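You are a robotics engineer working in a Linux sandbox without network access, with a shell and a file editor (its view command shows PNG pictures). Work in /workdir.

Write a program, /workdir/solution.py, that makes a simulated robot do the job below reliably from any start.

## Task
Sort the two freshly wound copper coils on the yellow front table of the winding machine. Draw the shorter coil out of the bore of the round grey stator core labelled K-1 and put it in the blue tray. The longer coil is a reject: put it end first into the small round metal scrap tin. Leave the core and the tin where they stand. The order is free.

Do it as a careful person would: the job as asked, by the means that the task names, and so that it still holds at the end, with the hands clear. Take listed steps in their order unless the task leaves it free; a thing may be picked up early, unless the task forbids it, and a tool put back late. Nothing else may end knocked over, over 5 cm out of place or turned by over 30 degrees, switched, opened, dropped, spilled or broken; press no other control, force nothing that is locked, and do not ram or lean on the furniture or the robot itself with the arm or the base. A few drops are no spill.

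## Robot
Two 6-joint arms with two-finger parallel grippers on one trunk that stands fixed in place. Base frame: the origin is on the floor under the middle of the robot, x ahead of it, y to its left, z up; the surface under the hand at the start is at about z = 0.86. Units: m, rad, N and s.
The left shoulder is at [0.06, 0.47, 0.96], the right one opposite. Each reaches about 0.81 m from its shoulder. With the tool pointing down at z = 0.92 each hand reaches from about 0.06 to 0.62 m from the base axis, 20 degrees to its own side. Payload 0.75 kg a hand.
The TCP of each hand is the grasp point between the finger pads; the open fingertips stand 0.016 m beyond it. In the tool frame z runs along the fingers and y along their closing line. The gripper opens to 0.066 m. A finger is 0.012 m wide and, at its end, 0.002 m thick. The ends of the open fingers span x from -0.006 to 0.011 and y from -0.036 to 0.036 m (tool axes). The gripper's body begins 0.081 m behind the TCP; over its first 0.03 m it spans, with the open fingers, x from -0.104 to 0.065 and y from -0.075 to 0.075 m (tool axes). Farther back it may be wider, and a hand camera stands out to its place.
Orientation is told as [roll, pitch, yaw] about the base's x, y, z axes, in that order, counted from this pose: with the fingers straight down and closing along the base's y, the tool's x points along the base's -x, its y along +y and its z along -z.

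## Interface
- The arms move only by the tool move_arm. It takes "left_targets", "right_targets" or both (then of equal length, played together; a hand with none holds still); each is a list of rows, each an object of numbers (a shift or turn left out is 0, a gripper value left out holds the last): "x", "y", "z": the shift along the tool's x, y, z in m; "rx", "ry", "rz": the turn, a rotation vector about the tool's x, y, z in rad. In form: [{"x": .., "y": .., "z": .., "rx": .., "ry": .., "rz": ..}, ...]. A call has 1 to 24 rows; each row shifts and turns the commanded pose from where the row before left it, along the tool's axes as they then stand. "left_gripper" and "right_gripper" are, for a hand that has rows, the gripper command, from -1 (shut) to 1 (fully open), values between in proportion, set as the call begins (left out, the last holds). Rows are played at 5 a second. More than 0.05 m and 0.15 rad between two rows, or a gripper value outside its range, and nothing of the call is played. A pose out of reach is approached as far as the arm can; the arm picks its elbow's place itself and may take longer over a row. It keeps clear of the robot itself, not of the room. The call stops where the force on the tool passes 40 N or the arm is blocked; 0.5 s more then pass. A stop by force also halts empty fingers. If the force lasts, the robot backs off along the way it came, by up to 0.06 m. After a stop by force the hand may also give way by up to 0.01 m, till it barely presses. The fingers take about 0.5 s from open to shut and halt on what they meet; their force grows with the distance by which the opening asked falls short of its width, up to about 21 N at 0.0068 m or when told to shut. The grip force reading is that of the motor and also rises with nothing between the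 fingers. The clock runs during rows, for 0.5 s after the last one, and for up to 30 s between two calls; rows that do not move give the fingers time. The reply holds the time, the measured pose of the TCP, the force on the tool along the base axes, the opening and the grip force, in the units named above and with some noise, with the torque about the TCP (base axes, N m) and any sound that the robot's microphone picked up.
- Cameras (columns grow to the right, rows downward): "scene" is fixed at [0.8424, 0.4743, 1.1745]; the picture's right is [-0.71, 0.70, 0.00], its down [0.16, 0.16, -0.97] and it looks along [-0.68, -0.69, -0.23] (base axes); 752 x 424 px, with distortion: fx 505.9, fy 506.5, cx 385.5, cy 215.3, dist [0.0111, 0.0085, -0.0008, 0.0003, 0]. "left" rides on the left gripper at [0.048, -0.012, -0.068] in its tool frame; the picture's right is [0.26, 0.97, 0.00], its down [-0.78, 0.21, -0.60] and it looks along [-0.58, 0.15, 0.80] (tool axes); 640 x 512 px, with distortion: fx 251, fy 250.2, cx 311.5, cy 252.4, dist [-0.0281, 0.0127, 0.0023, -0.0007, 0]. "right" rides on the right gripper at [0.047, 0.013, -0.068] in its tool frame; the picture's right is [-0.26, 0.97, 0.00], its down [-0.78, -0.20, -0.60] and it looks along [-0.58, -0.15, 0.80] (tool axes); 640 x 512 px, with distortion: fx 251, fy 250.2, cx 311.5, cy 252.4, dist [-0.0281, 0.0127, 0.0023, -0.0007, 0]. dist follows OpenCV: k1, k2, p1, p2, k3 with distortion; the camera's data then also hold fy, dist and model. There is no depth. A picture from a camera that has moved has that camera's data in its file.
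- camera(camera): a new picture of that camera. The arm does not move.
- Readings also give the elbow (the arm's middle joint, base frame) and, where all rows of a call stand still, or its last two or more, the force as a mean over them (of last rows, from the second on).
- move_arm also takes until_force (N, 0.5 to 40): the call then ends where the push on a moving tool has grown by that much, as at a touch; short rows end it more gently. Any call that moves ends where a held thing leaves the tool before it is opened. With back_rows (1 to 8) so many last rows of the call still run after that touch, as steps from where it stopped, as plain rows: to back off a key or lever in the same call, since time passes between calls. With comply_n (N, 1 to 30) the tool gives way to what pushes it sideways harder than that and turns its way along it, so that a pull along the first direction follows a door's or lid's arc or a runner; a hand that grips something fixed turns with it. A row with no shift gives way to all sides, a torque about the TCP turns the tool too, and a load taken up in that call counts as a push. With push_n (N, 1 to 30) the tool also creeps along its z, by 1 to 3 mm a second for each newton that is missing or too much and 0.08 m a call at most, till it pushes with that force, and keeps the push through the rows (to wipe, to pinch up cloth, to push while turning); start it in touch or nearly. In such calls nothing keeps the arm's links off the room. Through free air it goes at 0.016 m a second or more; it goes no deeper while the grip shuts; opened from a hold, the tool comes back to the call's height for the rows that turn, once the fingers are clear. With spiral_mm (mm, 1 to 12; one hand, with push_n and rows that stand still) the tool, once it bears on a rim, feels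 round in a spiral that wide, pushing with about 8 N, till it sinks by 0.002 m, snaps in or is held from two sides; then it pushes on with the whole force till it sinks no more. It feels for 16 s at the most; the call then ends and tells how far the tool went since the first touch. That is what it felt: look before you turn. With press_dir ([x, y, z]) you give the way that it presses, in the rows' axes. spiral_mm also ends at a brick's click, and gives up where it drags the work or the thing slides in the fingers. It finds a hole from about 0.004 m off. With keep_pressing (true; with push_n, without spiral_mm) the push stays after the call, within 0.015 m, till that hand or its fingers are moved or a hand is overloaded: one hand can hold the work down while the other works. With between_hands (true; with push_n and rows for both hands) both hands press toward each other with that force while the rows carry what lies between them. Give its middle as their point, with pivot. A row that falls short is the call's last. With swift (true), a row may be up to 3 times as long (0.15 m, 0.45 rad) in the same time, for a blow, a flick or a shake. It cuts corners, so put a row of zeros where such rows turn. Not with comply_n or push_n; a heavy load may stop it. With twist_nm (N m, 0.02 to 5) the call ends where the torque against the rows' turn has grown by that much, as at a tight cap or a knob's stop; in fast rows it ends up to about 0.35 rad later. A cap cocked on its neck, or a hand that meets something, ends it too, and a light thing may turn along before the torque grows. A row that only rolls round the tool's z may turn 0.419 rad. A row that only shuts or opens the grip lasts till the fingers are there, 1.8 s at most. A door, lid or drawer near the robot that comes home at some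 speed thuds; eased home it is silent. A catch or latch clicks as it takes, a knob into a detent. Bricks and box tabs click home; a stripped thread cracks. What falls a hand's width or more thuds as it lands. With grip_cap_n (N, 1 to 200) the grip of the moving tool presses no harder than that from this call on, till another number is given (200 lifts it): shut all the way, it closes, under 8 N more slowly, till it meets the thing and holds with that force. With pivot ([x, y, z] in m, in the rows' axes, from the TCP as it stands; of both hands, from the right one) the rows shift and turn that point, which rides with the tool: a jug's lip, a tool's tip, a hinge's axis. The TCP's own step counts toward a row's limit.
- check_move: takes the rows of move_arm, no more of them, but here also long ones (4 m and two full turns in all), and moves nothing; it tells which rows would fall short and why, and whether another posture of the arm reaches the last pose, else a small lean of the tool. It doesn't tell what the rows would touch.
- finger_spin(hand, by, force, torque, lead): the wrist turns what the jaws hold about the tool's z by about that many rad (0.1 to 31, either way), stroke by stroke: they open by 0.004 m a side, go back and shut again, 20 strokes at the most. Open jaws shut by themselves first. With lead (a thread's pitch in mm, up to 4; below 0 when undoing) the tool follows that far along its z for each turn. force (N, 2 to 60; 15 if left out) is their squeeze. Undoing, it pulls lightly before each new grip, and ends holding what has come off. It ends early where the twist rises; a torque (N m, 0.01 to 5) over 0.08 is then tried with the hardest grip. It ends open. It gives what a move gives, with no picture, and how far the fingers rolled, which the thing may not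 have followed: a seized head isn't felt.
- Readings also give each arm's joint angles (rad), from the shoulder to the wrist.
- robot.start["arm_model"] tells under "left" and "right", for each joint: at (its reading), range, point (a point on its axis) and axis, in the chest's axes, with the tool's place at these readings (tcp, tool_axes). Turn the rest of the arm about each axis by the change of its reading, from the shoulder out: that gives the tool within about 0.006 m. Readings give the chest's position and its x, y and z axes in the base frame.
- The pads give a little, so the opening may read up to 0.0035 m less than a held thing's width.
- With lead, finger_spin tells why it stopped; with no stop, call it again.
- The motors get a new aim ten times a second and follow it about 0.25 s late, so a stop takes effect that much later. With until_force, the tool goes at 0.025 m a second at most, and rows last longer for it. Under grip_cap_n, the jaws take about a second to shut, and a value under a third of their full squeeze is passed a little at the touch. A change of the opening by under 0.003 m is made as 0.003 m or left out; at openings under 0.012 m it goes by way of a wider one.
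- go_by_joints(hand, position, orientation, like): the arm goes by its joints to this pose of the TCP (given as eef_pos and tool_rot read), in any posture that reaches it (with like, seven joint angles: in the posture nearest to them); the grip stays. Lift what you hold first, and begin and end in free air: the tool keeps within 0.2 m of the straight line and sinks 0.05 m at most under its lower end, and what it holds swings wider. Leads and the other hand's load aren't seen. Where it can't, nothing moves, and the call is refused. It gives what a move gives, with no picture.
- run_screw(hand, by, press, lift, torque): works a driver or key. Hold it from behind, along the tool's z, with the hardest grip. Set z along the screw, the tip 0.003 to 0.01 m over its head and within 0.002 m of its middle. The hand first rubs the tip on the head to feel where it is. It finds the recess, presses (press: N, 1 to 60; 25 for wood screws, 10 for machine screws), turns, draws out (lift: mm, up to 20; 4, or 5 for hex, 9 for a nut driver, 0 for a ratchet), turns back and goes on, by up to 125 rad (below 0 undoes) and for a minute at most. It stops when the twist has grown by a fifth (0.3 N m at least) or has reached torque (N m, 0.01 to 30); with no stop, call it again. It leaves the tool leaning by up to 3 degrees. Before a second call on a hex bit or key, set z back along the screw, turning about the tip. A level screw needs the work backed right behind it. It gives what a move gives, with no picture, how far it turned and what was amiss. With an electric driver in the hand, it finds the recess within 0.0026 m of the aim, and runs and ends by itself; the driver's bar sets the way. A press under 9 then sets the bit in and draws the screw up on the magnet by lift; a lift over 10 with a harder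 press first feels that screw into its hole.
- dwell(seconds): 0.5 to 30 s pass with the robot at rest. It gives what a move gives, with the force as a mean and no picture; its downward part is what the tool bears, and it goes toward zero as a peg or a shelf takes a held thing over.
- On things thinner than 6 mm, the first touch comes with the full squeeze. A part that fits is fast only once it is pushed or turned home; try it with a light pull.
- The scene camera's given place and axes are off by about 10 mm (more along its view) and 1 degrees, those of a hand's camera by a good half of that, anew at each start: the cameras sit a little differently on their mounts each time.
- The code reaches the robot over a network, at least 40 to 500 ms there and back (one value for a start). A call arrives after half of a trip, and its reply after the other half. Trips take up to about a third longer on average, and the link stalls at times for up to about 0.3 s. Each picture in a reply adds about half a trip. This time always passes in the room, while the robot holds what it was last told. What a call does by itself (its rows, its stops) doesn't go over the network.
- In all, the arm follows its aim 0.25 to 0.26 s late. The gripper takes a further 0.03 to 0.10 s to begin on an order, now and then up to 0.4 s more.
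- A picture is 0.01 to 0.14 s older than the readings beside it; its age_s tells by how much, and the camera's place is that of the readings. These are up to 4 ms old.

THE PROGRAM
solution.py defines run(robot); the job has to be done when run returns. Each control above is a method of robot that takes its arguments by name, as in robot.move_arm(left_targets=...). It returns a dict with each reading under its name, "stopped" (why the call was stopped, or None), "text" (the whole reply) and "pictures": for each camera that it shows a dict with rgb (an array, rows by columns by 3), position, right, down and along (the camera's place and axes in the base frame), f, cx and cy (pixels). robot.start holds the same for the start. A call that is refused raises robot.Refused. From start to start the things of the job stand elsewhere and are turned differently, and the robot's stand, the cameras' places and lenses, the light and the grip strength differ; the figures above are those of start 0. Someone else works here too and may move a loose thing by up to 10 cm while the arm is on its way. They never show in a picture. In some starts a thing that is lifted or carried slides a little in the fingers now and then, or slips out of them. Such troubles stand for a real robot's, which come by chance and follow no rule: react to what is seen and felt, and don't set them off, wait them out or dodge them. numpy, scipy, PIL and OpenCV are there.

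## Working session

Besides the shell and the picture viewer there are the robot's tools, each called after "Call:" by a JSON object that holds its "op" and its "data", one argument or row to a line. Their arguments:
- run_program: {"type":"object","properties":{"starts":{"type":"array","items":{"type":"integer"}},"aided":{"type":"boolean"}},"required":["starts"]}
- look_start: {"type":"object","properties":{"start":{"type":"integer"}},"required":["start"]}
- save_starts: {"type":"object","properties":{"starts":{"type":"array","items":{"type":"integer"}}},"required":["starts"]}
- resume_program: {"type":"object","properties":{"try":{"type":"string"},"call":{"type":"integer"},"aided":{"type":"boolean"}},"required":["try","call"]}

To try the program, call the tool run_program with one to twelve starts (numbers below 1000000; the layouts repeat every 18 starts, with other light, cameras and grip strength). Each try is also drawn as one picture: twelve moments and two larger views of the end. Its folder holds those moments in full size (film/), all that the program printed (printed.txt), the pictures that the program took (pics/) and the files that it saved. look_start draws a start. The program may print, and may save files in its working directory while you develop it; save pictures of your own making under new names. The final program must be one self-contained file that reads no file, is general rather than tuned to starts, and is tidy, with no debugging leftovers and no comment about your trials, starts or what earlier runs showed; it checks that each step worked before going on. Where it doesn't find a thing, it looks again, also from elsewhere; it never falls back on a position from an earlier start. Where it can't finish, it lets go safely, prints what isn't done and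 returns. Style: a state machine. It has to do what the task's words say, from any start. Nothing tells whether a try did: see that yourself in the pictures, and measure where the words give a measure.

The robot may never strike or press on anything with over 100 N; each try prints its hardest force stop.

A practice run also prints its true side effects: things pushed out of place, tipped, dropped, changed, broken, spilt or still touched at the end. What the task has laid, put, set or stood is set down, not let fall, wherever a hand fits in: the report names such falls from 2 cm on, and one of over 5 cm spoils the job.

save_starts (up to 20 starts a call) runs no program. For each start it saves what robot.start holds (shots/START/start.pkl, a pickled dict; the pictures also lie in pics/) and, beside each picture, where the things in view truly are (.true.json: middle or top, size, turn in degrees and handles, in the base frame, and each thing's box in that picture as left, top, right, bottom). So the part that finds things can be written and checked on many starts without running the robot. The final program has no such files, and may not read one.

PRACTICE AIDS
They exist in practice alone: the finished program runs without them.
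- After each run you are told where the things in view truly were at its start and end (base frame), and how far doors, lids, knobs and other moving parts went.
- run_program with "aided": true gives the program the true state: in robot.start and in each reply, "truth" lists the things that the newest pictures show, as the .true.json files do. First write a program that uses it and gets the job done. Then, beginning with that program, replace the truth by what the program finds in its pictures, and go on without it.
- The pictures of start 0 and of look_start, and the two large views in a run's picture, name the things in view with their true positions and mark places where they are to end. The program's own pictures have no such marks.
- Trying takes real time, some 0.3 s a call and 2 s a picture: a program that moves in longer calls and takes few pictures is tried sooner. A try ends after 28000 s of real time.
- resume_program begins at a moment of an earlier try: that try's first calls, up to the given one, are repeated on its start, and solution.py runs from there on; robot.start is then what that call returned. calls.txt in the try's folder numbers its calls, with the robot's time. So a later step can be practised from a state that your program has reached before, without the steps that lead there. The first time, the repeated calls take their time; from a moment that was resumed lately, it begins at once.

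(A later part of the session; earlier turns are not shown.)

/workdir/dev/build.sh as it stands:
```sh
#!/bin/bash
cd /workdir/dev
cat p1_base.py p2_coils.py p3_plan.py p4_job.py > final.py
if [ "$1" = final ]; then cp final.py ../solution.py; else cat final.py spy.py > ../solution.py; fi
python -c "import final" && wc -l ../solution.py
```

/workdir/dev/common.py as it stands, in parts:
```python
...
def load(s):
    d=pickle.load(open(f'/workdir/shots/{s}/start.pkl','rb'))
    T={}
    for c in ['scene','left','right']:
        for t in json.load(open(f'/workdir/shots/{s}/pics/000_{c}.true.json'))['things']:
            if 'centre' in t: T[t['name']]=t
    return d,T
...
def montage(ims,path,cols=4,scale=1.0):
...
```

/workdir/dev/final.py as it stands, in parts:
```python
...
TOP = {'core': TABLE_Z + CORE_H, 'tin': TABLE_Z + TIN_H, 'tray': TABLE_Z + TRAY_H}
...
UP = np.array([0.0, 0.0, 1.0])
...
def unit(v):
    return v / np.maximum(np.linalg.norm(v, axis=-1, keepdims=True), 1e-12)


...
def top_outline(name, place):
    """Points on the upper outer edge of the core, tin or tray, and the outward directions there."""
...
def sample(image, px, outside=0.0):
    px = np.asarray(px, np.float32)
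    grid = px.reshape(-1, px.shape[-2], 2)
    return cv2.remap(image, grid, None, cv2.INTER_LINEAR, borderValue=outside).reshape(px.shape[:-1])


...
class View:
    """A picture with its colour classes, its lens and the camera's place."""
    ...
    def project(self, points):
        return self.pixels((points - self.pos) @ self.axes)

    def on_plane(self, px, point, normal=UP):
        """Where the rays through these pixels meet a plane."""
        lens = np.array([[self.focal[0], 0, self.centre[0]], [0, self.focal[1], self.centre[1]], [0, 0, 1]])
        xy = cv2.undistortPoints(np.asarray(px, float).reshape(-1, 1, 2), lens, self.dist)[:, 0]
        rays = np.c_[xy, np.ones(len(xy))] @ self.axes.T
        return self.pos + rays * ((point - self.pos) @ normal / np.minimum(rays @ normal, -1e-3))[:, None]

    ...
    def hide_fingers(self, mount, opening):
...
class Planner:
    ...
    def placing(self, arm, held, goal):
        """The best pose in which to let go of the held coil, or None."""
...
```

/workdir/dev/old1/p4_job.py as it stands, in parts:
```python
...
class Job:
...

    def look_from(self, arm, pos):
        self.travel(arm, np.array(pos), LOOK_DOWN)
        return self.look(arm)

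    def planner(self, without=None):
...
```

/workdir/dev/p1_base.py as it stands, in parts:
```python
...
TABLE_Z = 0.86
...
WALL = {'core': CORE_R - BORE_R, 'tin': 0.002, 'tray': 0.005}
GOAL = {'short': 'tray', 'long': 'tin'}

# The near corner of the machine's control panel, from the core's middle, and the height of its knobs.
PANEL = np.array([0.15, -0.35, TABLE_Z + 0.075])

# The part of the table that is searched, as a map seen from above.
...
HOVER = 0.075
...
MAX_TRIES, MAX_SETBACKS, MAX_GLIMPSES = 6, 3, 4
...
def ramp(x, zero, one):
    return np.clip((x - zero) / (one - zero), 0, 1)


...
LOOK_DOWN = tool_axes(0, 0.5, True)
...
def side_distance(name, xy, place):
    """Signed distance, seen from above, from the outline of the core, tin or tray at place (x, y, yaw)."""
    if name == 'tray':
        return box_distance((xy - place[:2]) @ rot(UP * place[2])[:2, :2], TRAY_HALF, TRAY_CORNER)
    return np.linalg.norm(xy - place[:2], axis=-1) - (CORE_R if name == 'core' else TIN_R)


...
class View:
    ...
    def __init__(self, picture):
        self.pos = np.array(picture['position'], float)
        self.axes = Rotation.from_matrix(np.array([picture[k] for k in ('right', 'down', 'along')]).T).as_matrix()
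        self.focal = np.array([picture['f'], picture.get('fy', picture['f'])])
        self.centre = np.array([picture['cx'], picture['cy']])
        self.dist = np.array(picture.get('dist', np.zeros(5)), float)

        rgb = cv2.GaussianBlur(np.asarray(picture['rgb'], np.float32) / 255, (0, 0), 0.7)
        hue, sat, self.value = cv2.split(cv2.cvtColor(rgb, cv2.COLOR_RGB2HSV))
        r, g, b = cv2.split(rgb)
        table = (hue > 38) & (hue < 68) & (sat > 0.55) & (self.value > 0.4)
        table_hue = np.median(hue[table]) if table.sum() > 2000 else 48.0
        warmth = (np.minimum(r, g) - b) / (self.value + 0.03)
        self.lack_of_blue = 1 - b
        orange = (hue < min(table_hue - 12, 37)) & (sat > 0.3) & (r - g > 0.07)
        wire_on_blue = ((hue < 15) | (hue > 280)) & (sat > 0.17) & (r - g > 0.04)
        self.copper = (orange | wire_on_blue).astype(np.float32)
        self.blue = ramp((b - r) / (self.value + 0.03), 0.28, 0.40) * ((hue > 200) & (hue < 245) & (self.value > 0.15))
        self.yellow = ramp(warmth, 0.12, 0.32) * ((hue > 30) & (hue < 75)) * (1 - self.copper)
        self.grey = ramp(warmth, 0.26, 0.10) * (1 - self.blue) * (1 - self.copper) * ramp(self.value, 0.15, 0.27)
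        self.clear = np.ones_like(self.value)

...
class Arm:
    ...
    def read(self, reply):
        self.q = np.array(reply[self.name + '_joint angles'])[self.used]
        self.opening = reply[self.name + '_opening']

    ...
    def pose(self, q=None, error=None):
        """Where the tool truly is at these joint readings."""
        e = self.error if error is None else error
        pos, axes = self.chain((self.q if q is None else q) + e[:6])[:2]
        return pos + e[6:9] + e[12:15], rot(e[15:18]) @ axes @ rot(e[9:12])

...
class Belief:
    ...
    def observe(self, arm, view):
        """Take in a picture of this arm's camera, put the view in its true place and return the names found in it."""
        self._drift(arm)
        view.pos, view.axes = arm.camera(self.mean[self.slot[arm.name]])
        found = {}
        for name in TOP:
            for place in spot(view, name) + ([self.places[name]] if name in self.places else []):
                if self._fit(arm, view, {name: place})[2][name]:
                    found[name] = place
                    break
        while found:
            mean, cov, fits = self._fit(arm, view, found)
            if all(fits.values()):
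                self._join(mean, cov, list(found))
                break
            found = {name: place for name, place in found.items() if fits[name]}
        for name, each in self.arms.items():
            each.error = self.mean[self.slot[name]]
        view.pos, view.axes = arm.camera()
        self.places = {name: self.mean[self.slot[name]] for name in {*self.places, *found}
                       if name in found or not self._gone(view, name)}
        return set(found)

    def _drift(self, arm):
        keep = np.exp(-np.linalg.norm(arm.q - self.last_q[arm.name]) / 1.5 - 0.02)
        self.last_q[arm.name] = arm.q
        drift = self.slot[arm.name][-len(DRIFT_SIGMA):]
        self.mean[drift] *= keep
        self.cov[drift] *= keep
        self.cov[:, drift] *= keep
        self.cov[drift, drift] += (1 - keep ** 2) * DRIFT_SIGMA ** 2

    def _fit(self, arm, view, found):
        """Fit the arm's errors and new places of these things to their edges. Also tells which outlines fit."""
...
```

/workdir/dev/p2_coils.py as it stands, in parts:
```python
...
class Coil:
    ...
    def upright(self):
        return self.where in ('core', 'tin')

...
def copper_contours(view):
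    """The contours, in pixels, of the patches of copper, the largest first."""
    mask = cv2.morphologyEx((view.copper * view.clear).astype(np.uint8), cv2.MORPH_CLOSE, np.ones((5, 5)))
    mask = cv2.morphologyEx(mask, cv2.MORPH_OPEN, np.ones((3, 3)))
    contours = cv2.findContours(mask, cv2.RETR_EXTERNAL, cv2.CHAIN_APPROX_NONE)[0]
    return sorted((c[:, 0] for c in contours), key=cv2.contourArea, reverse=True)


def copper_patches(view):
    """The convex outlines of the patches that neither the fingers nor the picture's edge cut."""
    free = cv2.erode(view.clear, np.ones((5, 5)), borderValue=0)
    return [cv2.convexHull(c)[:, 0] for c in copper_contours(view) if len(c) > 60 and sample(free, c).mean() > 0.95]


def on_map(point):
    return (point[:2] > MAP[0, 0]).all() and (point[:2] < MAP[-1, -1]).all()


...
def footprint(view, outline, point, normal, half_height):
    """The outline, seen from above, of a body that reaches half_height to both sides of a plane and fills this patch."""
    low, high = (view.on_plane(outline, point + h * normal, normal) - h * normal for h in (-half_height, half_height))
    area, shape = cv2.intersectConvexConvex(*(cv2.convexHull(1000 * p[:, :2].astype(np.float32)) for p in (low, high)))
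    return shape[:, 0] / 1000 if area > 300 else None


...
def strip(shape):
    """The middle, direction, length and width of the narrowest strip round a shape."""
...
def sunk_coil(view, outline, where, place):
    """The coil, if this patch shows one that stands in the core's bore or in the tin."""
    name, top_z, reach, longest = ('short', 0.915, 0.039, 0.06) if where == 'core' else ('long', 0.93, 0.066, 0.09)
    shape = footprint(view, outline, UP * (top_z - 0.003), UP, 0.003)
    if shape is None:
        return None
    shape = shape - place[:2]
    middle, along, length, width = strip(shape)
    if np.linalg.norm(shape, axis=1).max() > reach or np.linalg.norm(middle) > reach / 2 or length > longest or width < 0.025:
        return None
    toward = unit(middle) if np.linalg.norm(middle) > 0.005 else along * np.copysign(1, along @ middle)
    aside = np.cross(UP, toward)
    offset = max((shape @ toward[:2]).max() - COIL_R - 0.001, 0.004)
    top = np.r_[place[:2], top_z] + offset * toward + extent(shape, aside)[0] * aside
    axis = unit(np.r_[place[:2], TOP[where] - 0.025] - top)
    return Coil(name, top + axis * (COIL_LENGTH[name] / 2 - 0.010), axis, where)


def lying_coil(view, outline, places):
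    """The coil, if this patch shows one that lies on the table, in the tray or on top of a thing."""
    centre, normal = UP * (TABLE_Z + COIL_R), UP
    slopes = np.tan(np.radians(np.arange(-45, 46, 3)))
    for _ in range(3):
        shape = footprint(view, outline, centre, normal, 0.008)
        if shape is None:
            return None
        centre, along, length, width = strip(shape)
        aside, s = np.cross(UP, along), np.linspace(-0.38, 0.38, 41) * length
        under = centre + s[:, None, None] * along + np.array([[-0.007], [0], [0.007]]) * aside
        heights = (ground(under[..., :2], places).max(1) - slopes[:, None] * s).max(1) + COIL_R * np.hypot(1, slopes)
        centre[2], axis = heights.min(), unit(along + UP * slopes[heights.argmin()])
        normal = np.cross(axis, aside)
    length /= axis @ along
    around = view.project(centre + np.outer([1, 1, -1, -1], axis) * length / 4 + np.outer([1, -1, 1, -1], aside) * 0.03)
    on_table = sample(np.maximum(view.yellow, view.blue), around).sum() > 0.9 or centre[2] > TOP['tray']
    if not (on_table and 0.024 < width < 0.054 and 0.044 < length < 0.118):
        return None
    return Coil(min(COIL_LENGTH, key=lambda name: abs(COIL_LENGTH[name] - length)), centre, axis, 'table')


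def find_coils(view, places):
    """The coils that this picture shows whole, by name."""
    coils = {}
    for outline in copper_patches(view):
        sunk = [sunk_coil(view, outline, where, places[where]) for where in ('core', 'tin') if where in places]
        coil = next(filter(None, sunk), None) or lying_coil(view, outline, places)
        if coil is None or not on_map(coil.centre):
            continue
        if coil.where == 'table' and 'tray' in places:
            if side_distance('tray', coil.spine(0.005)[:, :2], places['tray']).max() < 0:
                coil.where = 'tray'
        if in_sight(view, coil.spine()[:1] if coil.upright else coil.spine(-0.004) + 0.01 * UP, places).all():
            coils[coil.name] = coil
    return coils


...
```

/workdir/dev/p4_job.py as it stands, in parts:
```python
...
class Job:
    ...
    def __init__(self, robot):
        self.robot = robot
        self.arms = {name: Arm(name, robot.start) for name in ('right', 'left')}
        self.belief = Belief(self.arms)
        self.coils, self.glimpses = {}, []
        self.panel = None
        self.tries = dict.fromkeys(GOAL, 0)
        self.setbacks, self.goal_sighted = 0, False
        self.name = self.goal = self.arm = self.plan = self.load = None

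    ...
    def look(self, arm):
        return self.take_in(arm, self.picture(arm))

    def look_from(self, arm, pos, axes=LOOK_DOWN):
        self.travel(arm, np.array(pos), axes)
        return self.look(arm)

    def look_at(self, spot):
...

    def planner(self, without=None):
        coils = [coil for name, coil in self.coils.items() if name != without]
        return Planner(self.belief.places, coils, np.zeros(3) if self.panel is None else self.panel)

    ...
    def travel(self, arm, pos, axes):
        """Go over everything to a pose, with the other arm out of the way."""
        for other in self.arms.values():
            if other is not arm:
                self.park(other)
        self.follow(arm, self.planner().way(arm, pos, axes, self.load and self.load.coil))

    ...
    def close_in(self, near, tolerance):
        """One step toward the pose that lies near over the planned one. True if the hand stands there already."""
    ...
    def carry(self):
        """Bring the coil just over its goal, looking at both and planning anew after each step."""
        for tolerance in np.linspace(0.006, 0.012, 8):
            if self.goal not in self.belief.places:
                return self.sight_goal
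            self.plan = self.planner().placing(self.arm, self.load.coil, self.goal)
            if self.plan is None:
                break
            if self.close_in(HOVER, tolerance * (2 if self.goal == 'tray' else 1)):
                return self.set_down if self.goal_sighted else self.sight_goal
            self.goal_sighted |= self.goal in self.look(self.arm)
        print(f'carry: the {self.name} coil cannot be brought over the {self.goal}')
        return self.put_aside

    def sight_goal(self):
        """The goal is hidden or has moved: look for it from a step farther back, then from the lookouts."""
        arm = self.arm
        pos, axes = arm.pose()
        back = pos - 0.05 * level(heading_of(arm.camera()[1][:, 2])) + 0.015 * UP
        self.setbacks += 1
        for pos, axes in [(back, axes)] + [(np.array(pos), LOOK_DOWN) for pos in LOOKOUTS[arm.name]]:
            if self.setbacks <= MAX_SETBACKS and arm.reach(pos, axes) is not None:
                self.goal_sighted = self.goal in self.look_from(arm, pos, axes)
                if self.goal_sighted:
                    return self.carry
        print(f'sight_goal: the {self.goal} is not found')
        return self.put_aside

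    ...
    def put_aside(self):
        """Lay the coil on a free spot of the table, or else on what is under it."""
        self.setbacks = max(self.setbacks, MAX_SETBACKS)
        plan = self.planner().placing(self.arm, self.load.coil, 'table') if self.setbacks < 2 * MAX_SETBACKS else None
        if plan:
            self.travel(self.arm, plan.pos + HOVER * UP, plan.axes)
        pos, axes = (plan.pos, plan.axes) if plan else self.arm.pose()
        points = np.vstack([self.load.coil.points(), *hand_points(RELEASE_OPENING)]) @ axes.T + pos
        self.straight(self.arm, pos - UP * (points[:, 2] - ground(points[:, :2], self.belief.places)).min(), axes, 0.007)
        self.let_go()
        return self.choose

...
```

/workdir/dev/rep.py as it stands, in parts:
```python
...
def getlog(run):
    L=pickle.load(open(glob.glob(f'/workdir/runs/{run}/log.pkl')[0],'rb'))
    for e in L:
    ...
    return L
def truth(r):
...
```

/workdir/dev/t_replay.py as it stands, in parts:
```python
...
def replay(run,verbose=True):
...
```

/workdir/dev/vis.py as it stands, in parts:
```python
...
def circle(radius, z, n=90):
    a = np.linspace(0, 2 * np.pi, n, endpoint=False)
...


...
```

View /workdir/pics/m.png

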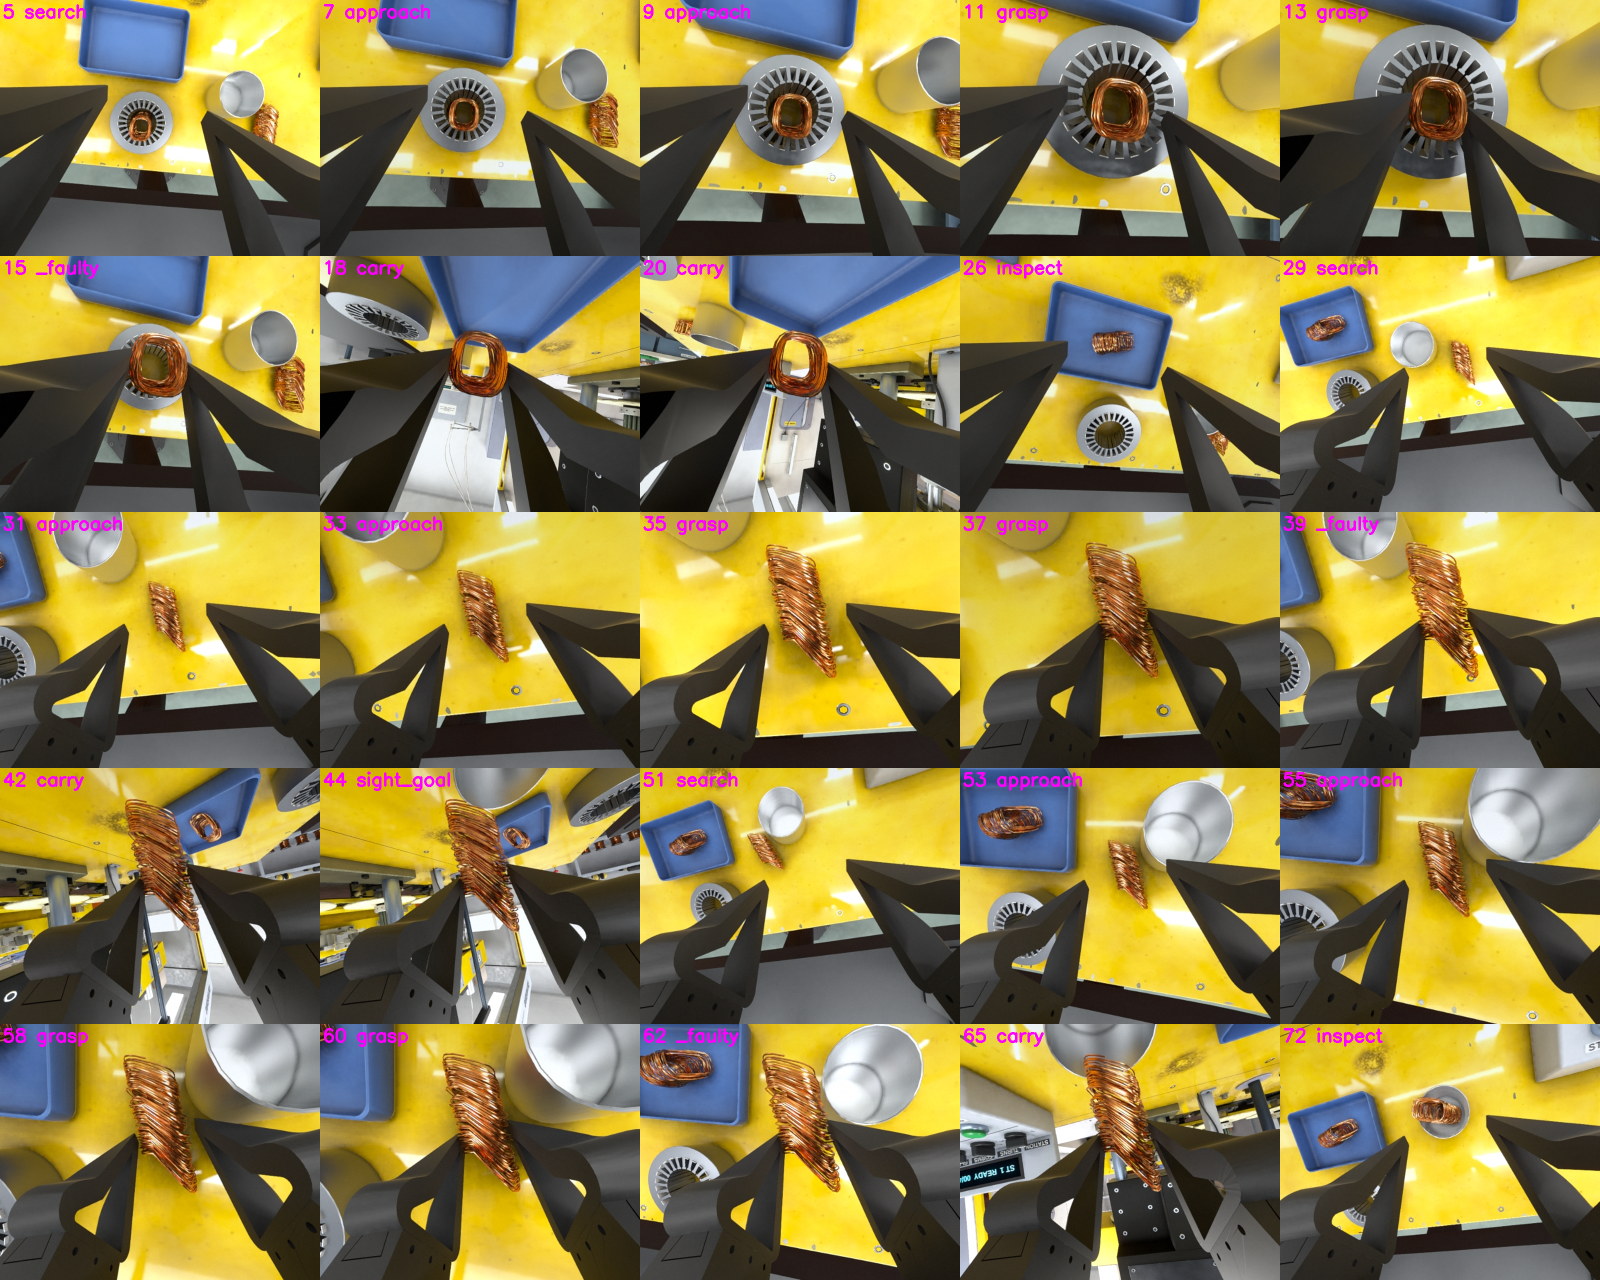

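```bash
cd /workdir/dev && python - <<'E'
import os
from rep import *
ims=[]
for run in sorted(os.listdir('../runs')):
    if not os.path.exists(f'../runs/{run}/log.pkl') or run[:3]<'007': continue
    L=getlog(run);T={}
    for i,e in enumerate(L):
        r=e.get('reply',{});T.update(truth(r))
        for h,seen,pos,axes,places,coils in e.get('seen',[]):
            for n in TOP:
                if n in seen and n in T and np.linalg.norm(places[n][:2]-T[n]['centre'][:2])>0.04:
                    print(run,i,h,n,places[n][:2]*1e3,T[n]['centre'])
                    v=View(r['pictures'][h]);v.pos,v.axes=pos,axes
                    im=r['pictures'][h]['rgb'].copy()
                    for p in v.project(top_outline(n,places[n])[0]): cv2.circle(im,tuple(int(x) for x in p),1,(255,0,255),-1)
                    ims.append(im)
            for n,c in coils.items():
                if n in seen and n in T and np.linalg.norm(c['centre'][:2]-T[n]['centre'][:2])>0.03: print(run,i,h,n,c['where'],c['centre']*1e3,T[n]['centre'])
montage(ims,'/workdir/pics/m.png',3,0.8)
E
```

```text
007_start7 0 left tin [574.3 204.7] [0.539, -0.149, 0.887]
007_start7 88 left long table [225.6  36.1 878. ] [0.54, -0.145, 0.898]
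008_start14 0 left tin [521.4 276.5] [0.439, -0.093, 0.887]
008_start7 0 left tin [574.3 204.7] [0.539, -0.149, 0.887]
009_start14 0 left tin [521.4 276.5] [0.439, -0.093, 0.887]
009_start14 44 right tin [393.2  23. ] [0.501, -0.117, 0.887]
009_start17 0 left tin [504.2 250.3] [0.464, -0.07, 0.887]
009_start7 0 left tin [574.3 204.7] [0.539, -0.149, 0.887]
```

View /workdir/pics/m.png

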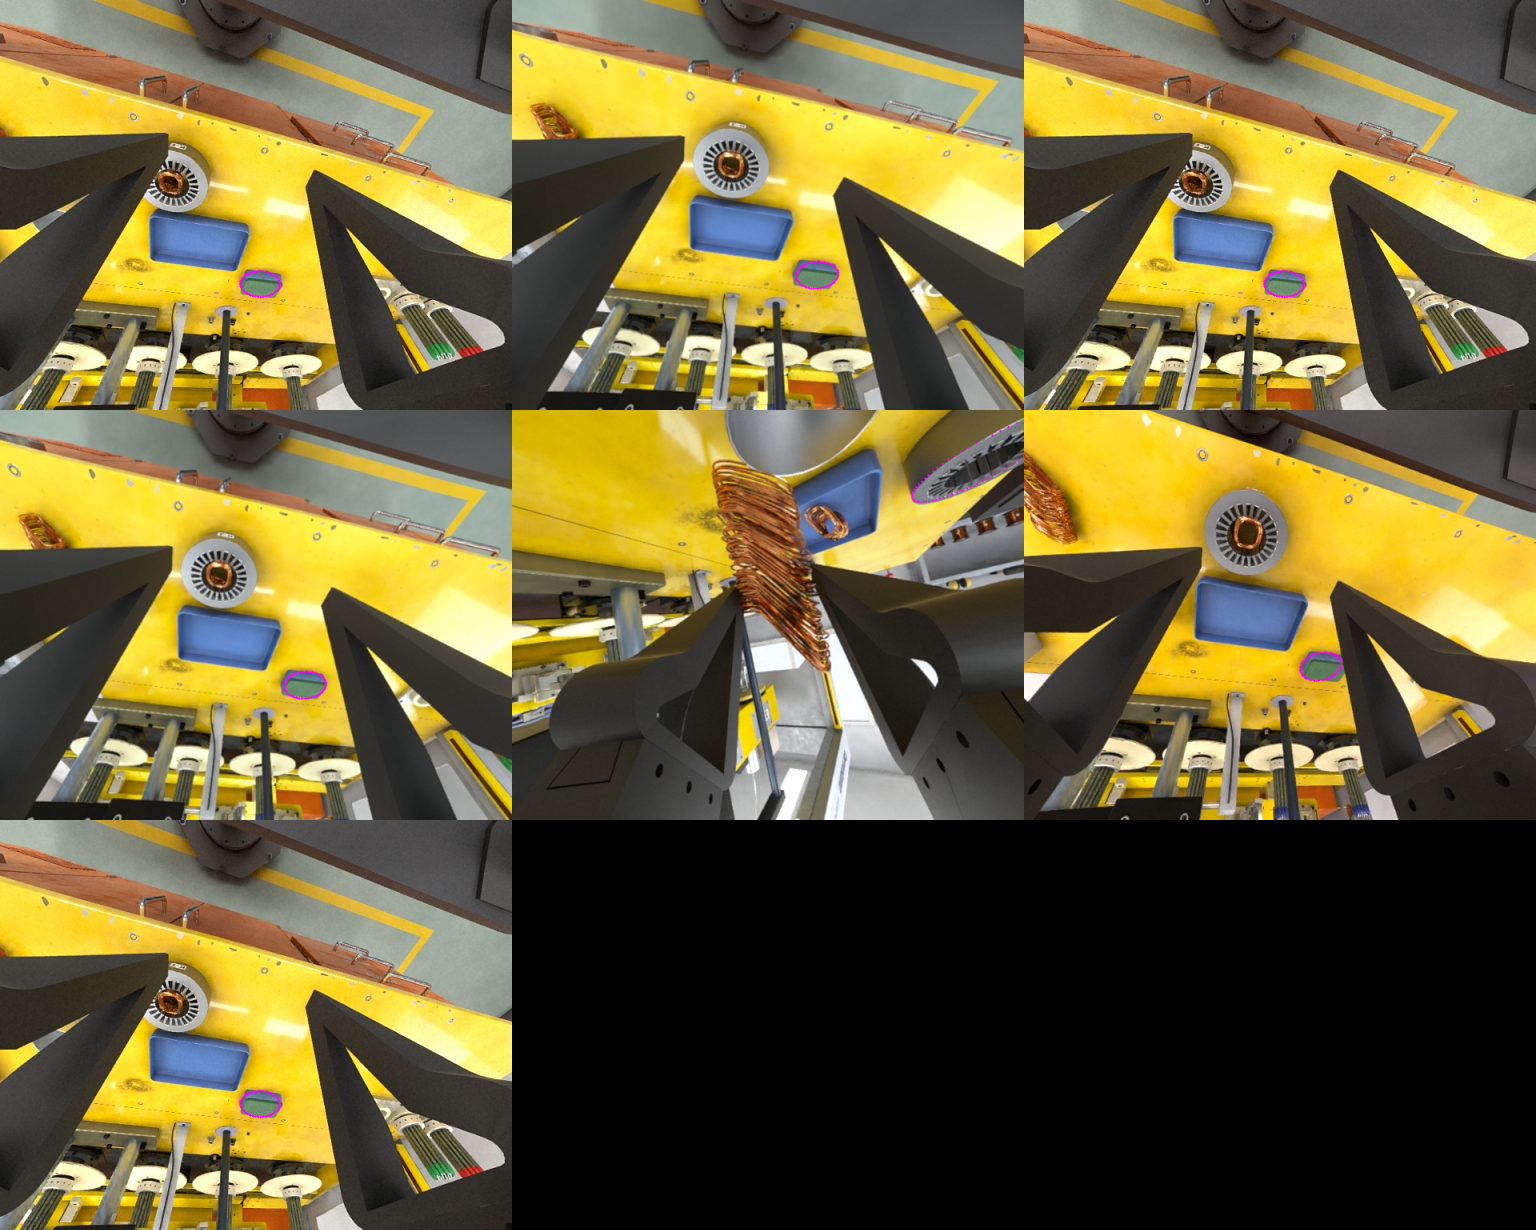

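```bash
cd /workdir/dev && python - <<'E'
import os
from rep import *
good=[];bad=[];gr={'core':[],'tin':[],'sponge':[]}
for run in sorted(os.listdir('../runs')):
    if not os.path.exists(f'../runs/{run}/log.pkl') or run[:3]<'007': continue
    L=getlog(run);op={'left':.066,'right':.066};T={}
    for i,e in enumerate(L):
        r=e.get('reply',{});T.update(truth(r))
        if e['call']=='move_arm' and r: op={h:r[h+'_opening'] for h in op}
        for h,seen,pos,axes,places,coils in e.get('seen',[]):
            if e.get('held'): continue
            v=View(r['pictures'][h]);v.hide_fingers(L[1]['mount'][h],op[h]);v.pos,v.axes=pos,axes
            rgb=cv2.GaussianBlur(r['pictures'][h]['rgb'].astype(np.float32)/255,(0,0),.7);green=(rgb[...,1]-np.maximum(rgb[...,0],rgb[...,2]))/(v.value+.03)
            for n in ('core','tin'):
                if n in seen and n in T:
                    p,o=top_outline(n,places[n]);px=v.project(p-0.008*o);ok=sample(v.clear,px)>.9
                    gr[n if np.linalg.norm(places[n][:2]-T[n]['centre'][:2])<0.04 else 'sponge'].append(np.percentile(sample(green,px)[ok],75))
            for c in copper_contours(v):
                if cv2.contourArea(c)<=100: continue
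                s=v.on_plane(c.mean(0),UP*.878)[0]
                if not on_map(s): continue
                d=min(np.linalg.norm(s[:2]-T[n]['centre'][:2]) for n in ('short','long') if n in T)
                (good if d<0.05 else bad).append(np.percentile(sample(v.value,c),90))
np.set_printoptions(precision=2)
print(len(good),np.percentile(good,[0,1,5,50]),len(bad),np.percentile(bad,[50,80,90,95,100]))
for k in gr: print(k,len(gr[k]),np.percentile(gr[k],[0,50,99,100]))
E
```

```text
459 [0.3  0.34 0.39 0.71] 510 [0.17 0.28 0.6  0.7  0.95]
core 201 [-0.09 -0.02  0.01  0.02]
tin 192 [-0.17 -0.01  0.02  0.02]
sponge 6 [0.22 0.23 0.23 0.23]
```

```bash
cd /workdir/dev && python - <<'E'
def sub(path,a,b):
    s=open(path).read()
    assert s.count(a)==1,(path,a,s.count(a))
    open(path,'w').write(s.replace(a,b))
sub('p1_base.py','''        self.grey = ramp(warmth, 0.26, 0.10) * (1 - self.blue) * (1 - self.copper) * ramp(self.value, 0.15, 0.27)
''','''        green = ramp((g - np.maximum(r, b)) / (self.value + 0.03), 0.07, 0.14)
        self.grey = ramp(warmth, 0.26, 0.10) * ramp(self.value, 0.15, 0.27) * (1 - self.blue) * (1 - self.copper) * (1 - green)
''')
sub('p1_base.py','''                if self._fit(arm, view, {name: place})[2][name]:
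''','''                if self._vacant(name, place) and self._fit(arm, view, {name: place})[2][name]:
''')
sub('p1_base.py','''    def _drift(self, arm):''','''    def _vacant(self, name, place):
        """Whether no other thing is known to stand here; seen from low down, core and tin look alike."""
        return all(side_distance(other, place[:2], at) > 0.01 for other, at in self.places.items() if other != name)

    def _drift(self, arm):''')
sub('p2_coils.py','''    if not (on_table and 0.024 < width < 0.054 and 0.044 < length < 0.118):
''','''    bright = sample(view.value, view.project(centre + s[:, None] * axis)).mean() > 0.25
    if not (on_table and bright and 0.024 < width < 0.054 and 0.044 < length < 0.118):
''')
E
./build.sh && python - <<'E' > /tmp/replay.txt
import os
from t_replay import *
for run in ['007_start7','008_start1','008_start12','008_start14','009_start14','009_start17','009_start4','009_start6','009_start7']: replay(run)
E
grep -n -E "start|[0-9]{2,3}\. *[-0-9 .]*\]" /tmp/replay.txt | grep -v held | cut -c1-150 | head -60; sed -n '/009_start4/,/009_start6/p' /tmp/replay.txt | cut -c1-150
```

```text
1269 ../solution.py
1:007_start7 finger fit [np.float64(1.0), np.float64(0.97)]
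38:008_start1 finger fit [np.float64(1.0), np.float64(1.0)]
58:008_start12 finger fit [np.float64(0.83), np.float64(1.0)]
77:008_start14 finger fit [np.float64(0.83), np.float64(1.0)]
102:009_start14 finger fit [np.float64(0.83), np.float64(1.0)]
125:009_start17 finger fit [np.float64(0.86), np.float64(1.0)]
126:  5 searc core tin[3. 3.] tray short:table[-9.  1. 22.]
144:009_start4 finger fit [np.float64(1.0), np.float64(1.0)]
163:009_start6 finger fit [np.float64(1.0), np.float64(0.83)]
184:009_start7 finger fit [np.float64(1.0), np.float64(0.97)]
009_start4 finger fit [np.float64(1.0), np.float64(1.0)]
  5 searc core tin tray short:core[-1.  0. -2.]
  7 appro core tin short:core[-1.  0. -2.]
  9 appro core tin short:core[-1.  0. -2.]
  11 grasp core short:core[-1.  0. -2.]
  15 _faul core tin held [-6. 29.] -26 true [-5. 27.] -26
  18 carry tray held [-6. 29.] -26 true [-3. 27.] -27
  20 carry tin tray[ 3. -4.] held [-6. 29.] -26 true [-1. 25.] -27
  26 inspe core tin tray short:tray[-1.  2. -1.]
  29 searc core tin tray long:table[-2.  2.  2.]
  31 appro tin long:table[-1. -0.  2.]
  33 appro long:table[-1. -1.  2.]
  35 grasp
  39 _faul tin held [10. 10.] 61 true [12.  9.] 60
  42 carry held [10. 10.] 61 true [12.  9.] 40
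  44 sight tin held [10. 10.] 61 true [12.  8.] 38
  47 sight core tin tray held [10. 10.] 61 true [10.  9.] 61
  50 carry held [10. 10.] 61 true [13.  9.] 40
  57 inspe tin tray long:tin[-1. -1. -2.]
009_start6 finger fit [np.float64(1.0), np.float64(0.83)]
```

```bash
cd /workdir/dev && python rep.py 009_start17 0 30 | cut -c1-170 | grep -v -e let_go -e travel; cat t_patch.py; python t_patch.py 009_start17:5,8,10
```

```text
0  r   SEE core[-17.   -1.9] tin[-14.7   1.4] short:core[-17.9  -4.1  -1.9]28/-73 long:table[-11.5  -0.8   2. ]4/0
0  l   SEE core[-19.1  -6.1] tin[ 40.2 320.3] tray[-26.8  -5.8] short:core[-19.3  -5.4  -2.4]-14/-78
5 search/look_from/look l   SEE core[-16.6  -3.6] tin[-13.5  -1. ] tray[-18.2  -1.1] short:table[-26.   -2.7  22.1]11/-39
8 approach/look/picture l   SEE core[-14.3  -3.3] short:core[-15.6  -3.1  -2. ]-3/-74
9 approach/close_in/straight l 5 p [300.5  69.7 947.4] F [ 21.4 -18.8   0. ] o 65.9  
10 approach/close_in/straight l 2 p [299.6  68.3 951.8] F [-3.1  4.3 -8.2] o 65.9  
11 approach/look/picture l   SEE core[-13.9  -3.6] short:core[-15.2  -3.2  -2. ]-4/-74
12 grasp/straight/follow l 6 p [300.2  68.2 917.8] F [ 3.6 -3.3  6.5] o 65.9   c [-18.3  -2.5  18.3] ang -25 -90.0 15
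13 grasp/look/picture l   SEE core[-13.2  -2.7] short:core[-14.8  -2.4  -1.9]-3/-73
14 grasp/grip/call l 4 p [299.   68.4 916.3] F [ 9.6 -7.8  9.4] o 33.5   c [-19.6  -2.2  16.7] ang -25 -90.0 15
16 _faulty/lift/straight l 10 p [289.6  68.5 982.5] F [ -1.3   2.  -10.2] o 33.5   c [-20.   -2.3  17.8] ang -25 -90.0 15
17 _faulty/lift/look l   SEE held [-19.   -0.   18.3] -56
20 carry/look/picture l   SEE -tray held [-19.   -0.   18.3] -56
22 sight_goal/look_from/look l   SEE held [-19.   -0.   18.3] -56
24 sight_goal/look_from/look l   SEE core[-14.1  -2.2] tin[-12.9  -1.1] tray[-15.1  -1.1] held [-19.   -0.   18.3] -56
26 carry/look/picture l   SEE core[-12.9  -3.5] held [-19.   -0.   18.3] -56
27 set_down/straight/follow l 12 p [456.8 123.6 886.7] F [ 4.1 -0.9  7.3] o 32.1   c [-21.9  -3.8  17.7] ang -51 179.0 86
from rep import *
np.set_printoptions(precision=3)
ims=[]
for a in sys.argv[1:]:
    run,idx=a.split(':');L=getlog(run)
    for i in map(int,idx.split(',')):
        e=L[i];h=e['args']['camera'];p=e['reply']['pictures'][h];v=View(p);_,_,v.pos,v.axes,places,_=e['seen'][0]
        last=[x for x in L[:i] if x['call']=='move_arm'][-1]['reply'];v.hide_fingers(e['mount'][h],last[h+'_opening'])
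        T=truth(e['reply'])
        for n in ('short','long'):
            if n not in T or (e['name']!=n): continue
            c=v.project(np.array(T[n]['centre'])).astype(int)
            im=p['rgb'].copy();m=im.copy();m[v.copper>0]=(255,0,255)
            for o in copper_patches(v):
                cv2.polylines(m,[o],True,(0,255,0),1)
                if np.linalg.norm(o.mean(0)-c)<50:
                    f=footprint(v,o,UP*0.912,UP,0.003);print(run,i,n,f is not None and strip(f),places["core"][:2],T[n]["tilt"],T[n]["yaw"])
            ims+=[np.pad(x,((70,70),(70,70),(0,0)))[c[1]:c[1]+140,c[0]:c[0]+140] for x in (im,m)]
montage(ims,'/workdir/pics/m.png',6,2)
009_start17 5 short (array([0.301, 0.067, 0.   ]), array([0.983, 0.182, 0.   ]), np.float64(0.06032404316118489), np.float64(0.038035156893107006)) [0.303 0.066] 15 -90.0
009_start17 8 short (array([0.302, 0.068, 0.   ]), array([0.996, 0.087, 0.   ]), np.float64(0.05430166654853513), np.float64(0.03748627175596418)) [0.306 0.067] 15 -90.0Traceback (most recent call last):
  File "/workdir/dev/t_patch.py", line 7, in <module>
    e=L[i];h=e['args']['camera'];p=e['reply']['pictures'][h];v=View(p);_,_,v.pos,v.axes,places,_=e['seen'][0]
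             ~~~~~~~~~^^^^^^^^^^
KeyError: 'camera'
```

```bash
cd /workdir/dev && python - <<'E'
from rep import *
L=getlog('009_start17');ims=[]
for i in [5,8,11,13,15,17,20,22,26]:
    e=L[i];p=list(e['reply']['pictures'].values())[0];v=View(p);im=p['rgb'].copy()
    if i<9:
        for o in copper_patches(v): cv2.polylines(im,[o],True,(0,255,0),1)
    cv2.putText(im,str(i),(5,35),0,1.2,(255,0,255),3);ims.append(im)
montage(ims,'/workdir/pics/m.png',3,0.8)
E
```

```text
(no output)
```

View /workdir/pics/m.png

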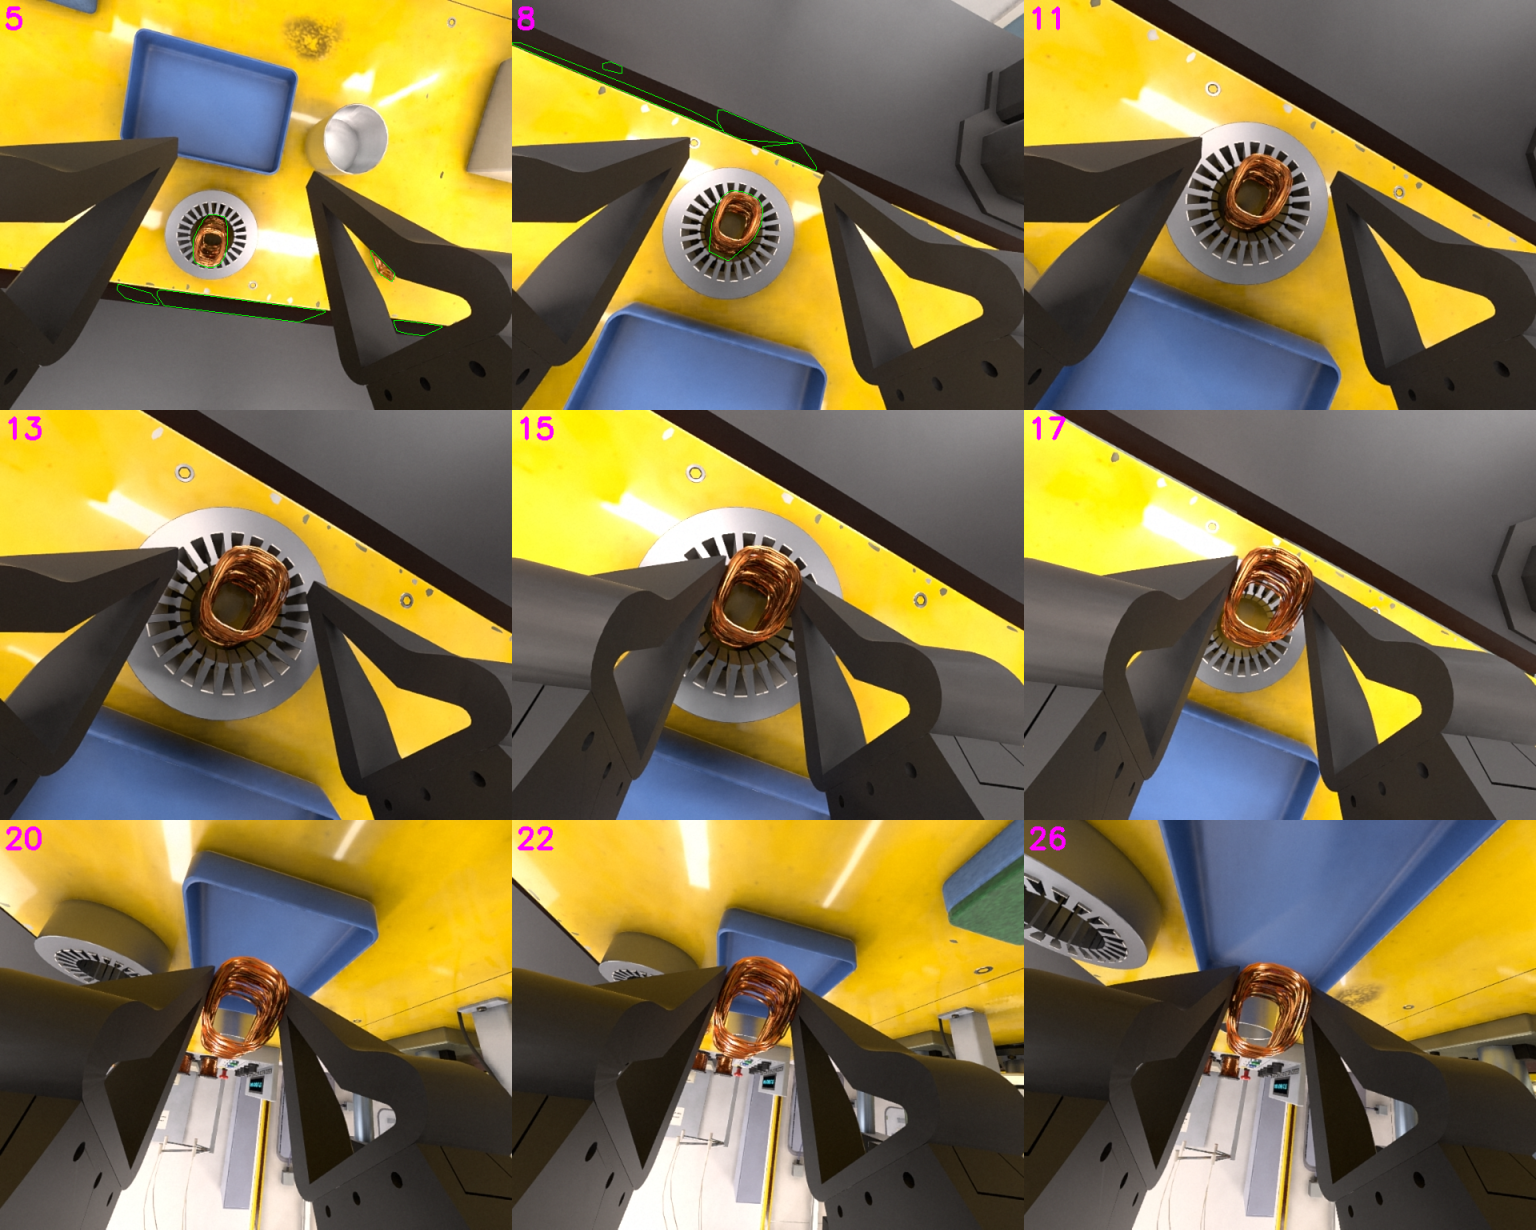

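```bash
cd /workdir/dev && python - <<'E'
import os
from rep import *
rows={}
for run in sorted(os.listdir('../runs')):
    if not os.path.exists(f'../runs/{run}/log.pkl') or run[:3]<'006': continue
    L=getlog(run);op={'left':.066,'right':.066};T={}
    for i,e in enumerate(L):
        r=e.get('reply',{});T.update(truth(r))
        if e['call']=='move_arm' and r: op={h:r[h+'_opening'] for h in op}
        for h,seen,pos,axes,places,coils in e.get('seen',[]):
            if e.get('held'): continue
            v=View(r['pictures'][h]);v.hide_fingers(L[1]['mount'][h],op[h]);v.pos,v.axes=pos,axes
            for where,n,z in (('core','short',.912),('tin','long',.927)):
                if where not in places or n not in T or where not in T or np.linalg.norm(np.subtract(T[n]['centre'],T[where]['centre'])[:2])>0.03: continue
                for o in copper_patches(v):
                    f=footprint(v,o,UP*z,UP,.003)
                    if f is None: continue
                    f=f-places[where][:2];m,al,l,w=strip(f)
                    if np.linalg.norm(m)<0.03 and w>0.02:
                        steep=unit(pos-np.r_[places[where][:2],z])[2]
                        if steep>.65: rows.setdefault((where,'wedged' if n=='short' and T[n]['tilt']>25 else 'up'),[]).append((np.linalg.norm(f,axis=1).max(),np.linalg.norm(m),l,w))
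np.set_printoptions(precision=1)
for k,v in rows.items(): print(k,len(v),'(reach, middle, length, width) min/median/max');print(np.percentile(np.array(v)*1e3,[0,50,100],axis=0))
E
```

```text
('core', 'up') 122 (reach, middle, length, width) min/median/max
[[28.2  1.8 38.  34.5]
 [29.9  9.1 40.9 36.2]
 [35.8 11.6 60.3 38.4]]
('tin', 'up') 23 (reach, middle, length, width) min/median/max
[[42.2  7.1 62.5 33.8]
 [43.4  8.3 71.1 34.6]
 [44.5 13.3 74.1 39.7]]
('core', 'wedged') 17 (reach, middle, length, width) min/median/max
[[24.   0.2 37.7 33.5]
 [24.8  1.8 41.7 34.5]
 [31.2  4.7 54.2 36.7]]
```

```bash
cd /workdir/dev && python - <<'E'
def sub(path,a,b):
    s=open(path).read()
    assert s.count(a)==1,(path,a,s.count(a))
    open(path,'w').write(s.replace(a,b))
sub('p2_coils.py',"""    name, top_z, reach, longest = ('short', 0.915, 0.039, 0.06) if where == 'core' else ('long', 0.93, 0.066, 0.09)
""","""    name, top_z, reach, longest = SUNK[where]
""")
sub('p1_base.py',"""GOAL = {'short': 'tray', 'long': 'tin'}
""","""GOAL = {'short': 'tray', 'long': 'tin'}

# The coil that stands in the core or tin: its name, the height of its top, and its greatest radius and length from above.
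SUNK = {'core': ('short', TABLE_Z + 0.055, 0.039, 0.066), 'tin': ('long', TABLE_Z + 0.07, 0.066, 0.09)}
""")
sub('p2_coils.py',"for where in ('core', 'tin') if where in places]","for where in SUNK if where in places]")
sub('p2_coils.py',"return self.where in ('core', 'tin')","return self.where in SUNK")
sub('p4_job.py','''    def look_from(self, arm, pos, axes=LOOK_DOWN):
        self.travel(arm, np.array(pos), axes)
        return self.look(arm)
''','''    def look_from(self, arm, pos):
        self.travel(arm, np.array(pos), LOOK_DOWN)
        self.look(arm)
''')
sub('p4_job.py','''    def planner(self, without=None):''','''    def look_for_goal(self):
        """Whether a new picture shows the goal. The goal is confirmed only if it shows where it was seen before."""
        before = self.belief.places.get(self.goal, np.full(3, np.inf))
        found = self.goal in self.look(self.arm)
        if found:
            self.goal_confirmed = np.linalg.norm(self.belief.places[self.goal][:2] - before[:2]) < 0.012
        return found

    def planner(self, without=None):''')
sub('p4_job.py',"            self.goal_sighted |= self.goal in self.look(self.arm)\n","            self.look_for_goal()\n")
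sub('p4_job.py','''                self.goal_sighted = self.goal in self.look_from(arm, pos, axes)
                if self.goal_sighted:
''','''                self.travel(arm, pos, axes)
                if self.look_for_goal():
''')
s=open('p4_job.py').read().replace('goal_sighted','goal_confirmed');open('p4_job.py','w').write(s)
sub('p4_job.py','''        plan = self.planner().placing(self.arm, self.load.coil, 'table') if self.setbacks < 2 * MAX_SETBACKS else None
        if plan:
            self.travel(self.arm, plan.pos + HOVER * UP, plan.axes)
        pos, axes = (plan.pos, plan.axes) if plan else self.arm.pose()
''','''        for _ in range(2 * MAX_SETBACKS - self.setbacks):
            self.plan = self.planner().placing(self.arm, self.load.coil, 'table')
            if self.plan is None or self.close_in(HOVER, 0.02):
                break
            self.look(self.arm)
        pos, axes = self.arm.pose()
''')
E
./build.sh; awk 'length>125{print FILENAME": "FNR": "length}' p*.py
```

```text
1282 ../solution.py
p1_base.py: 196: 127
p2_coils.py: 106: 126
p3_plan.py: 85: 130
```

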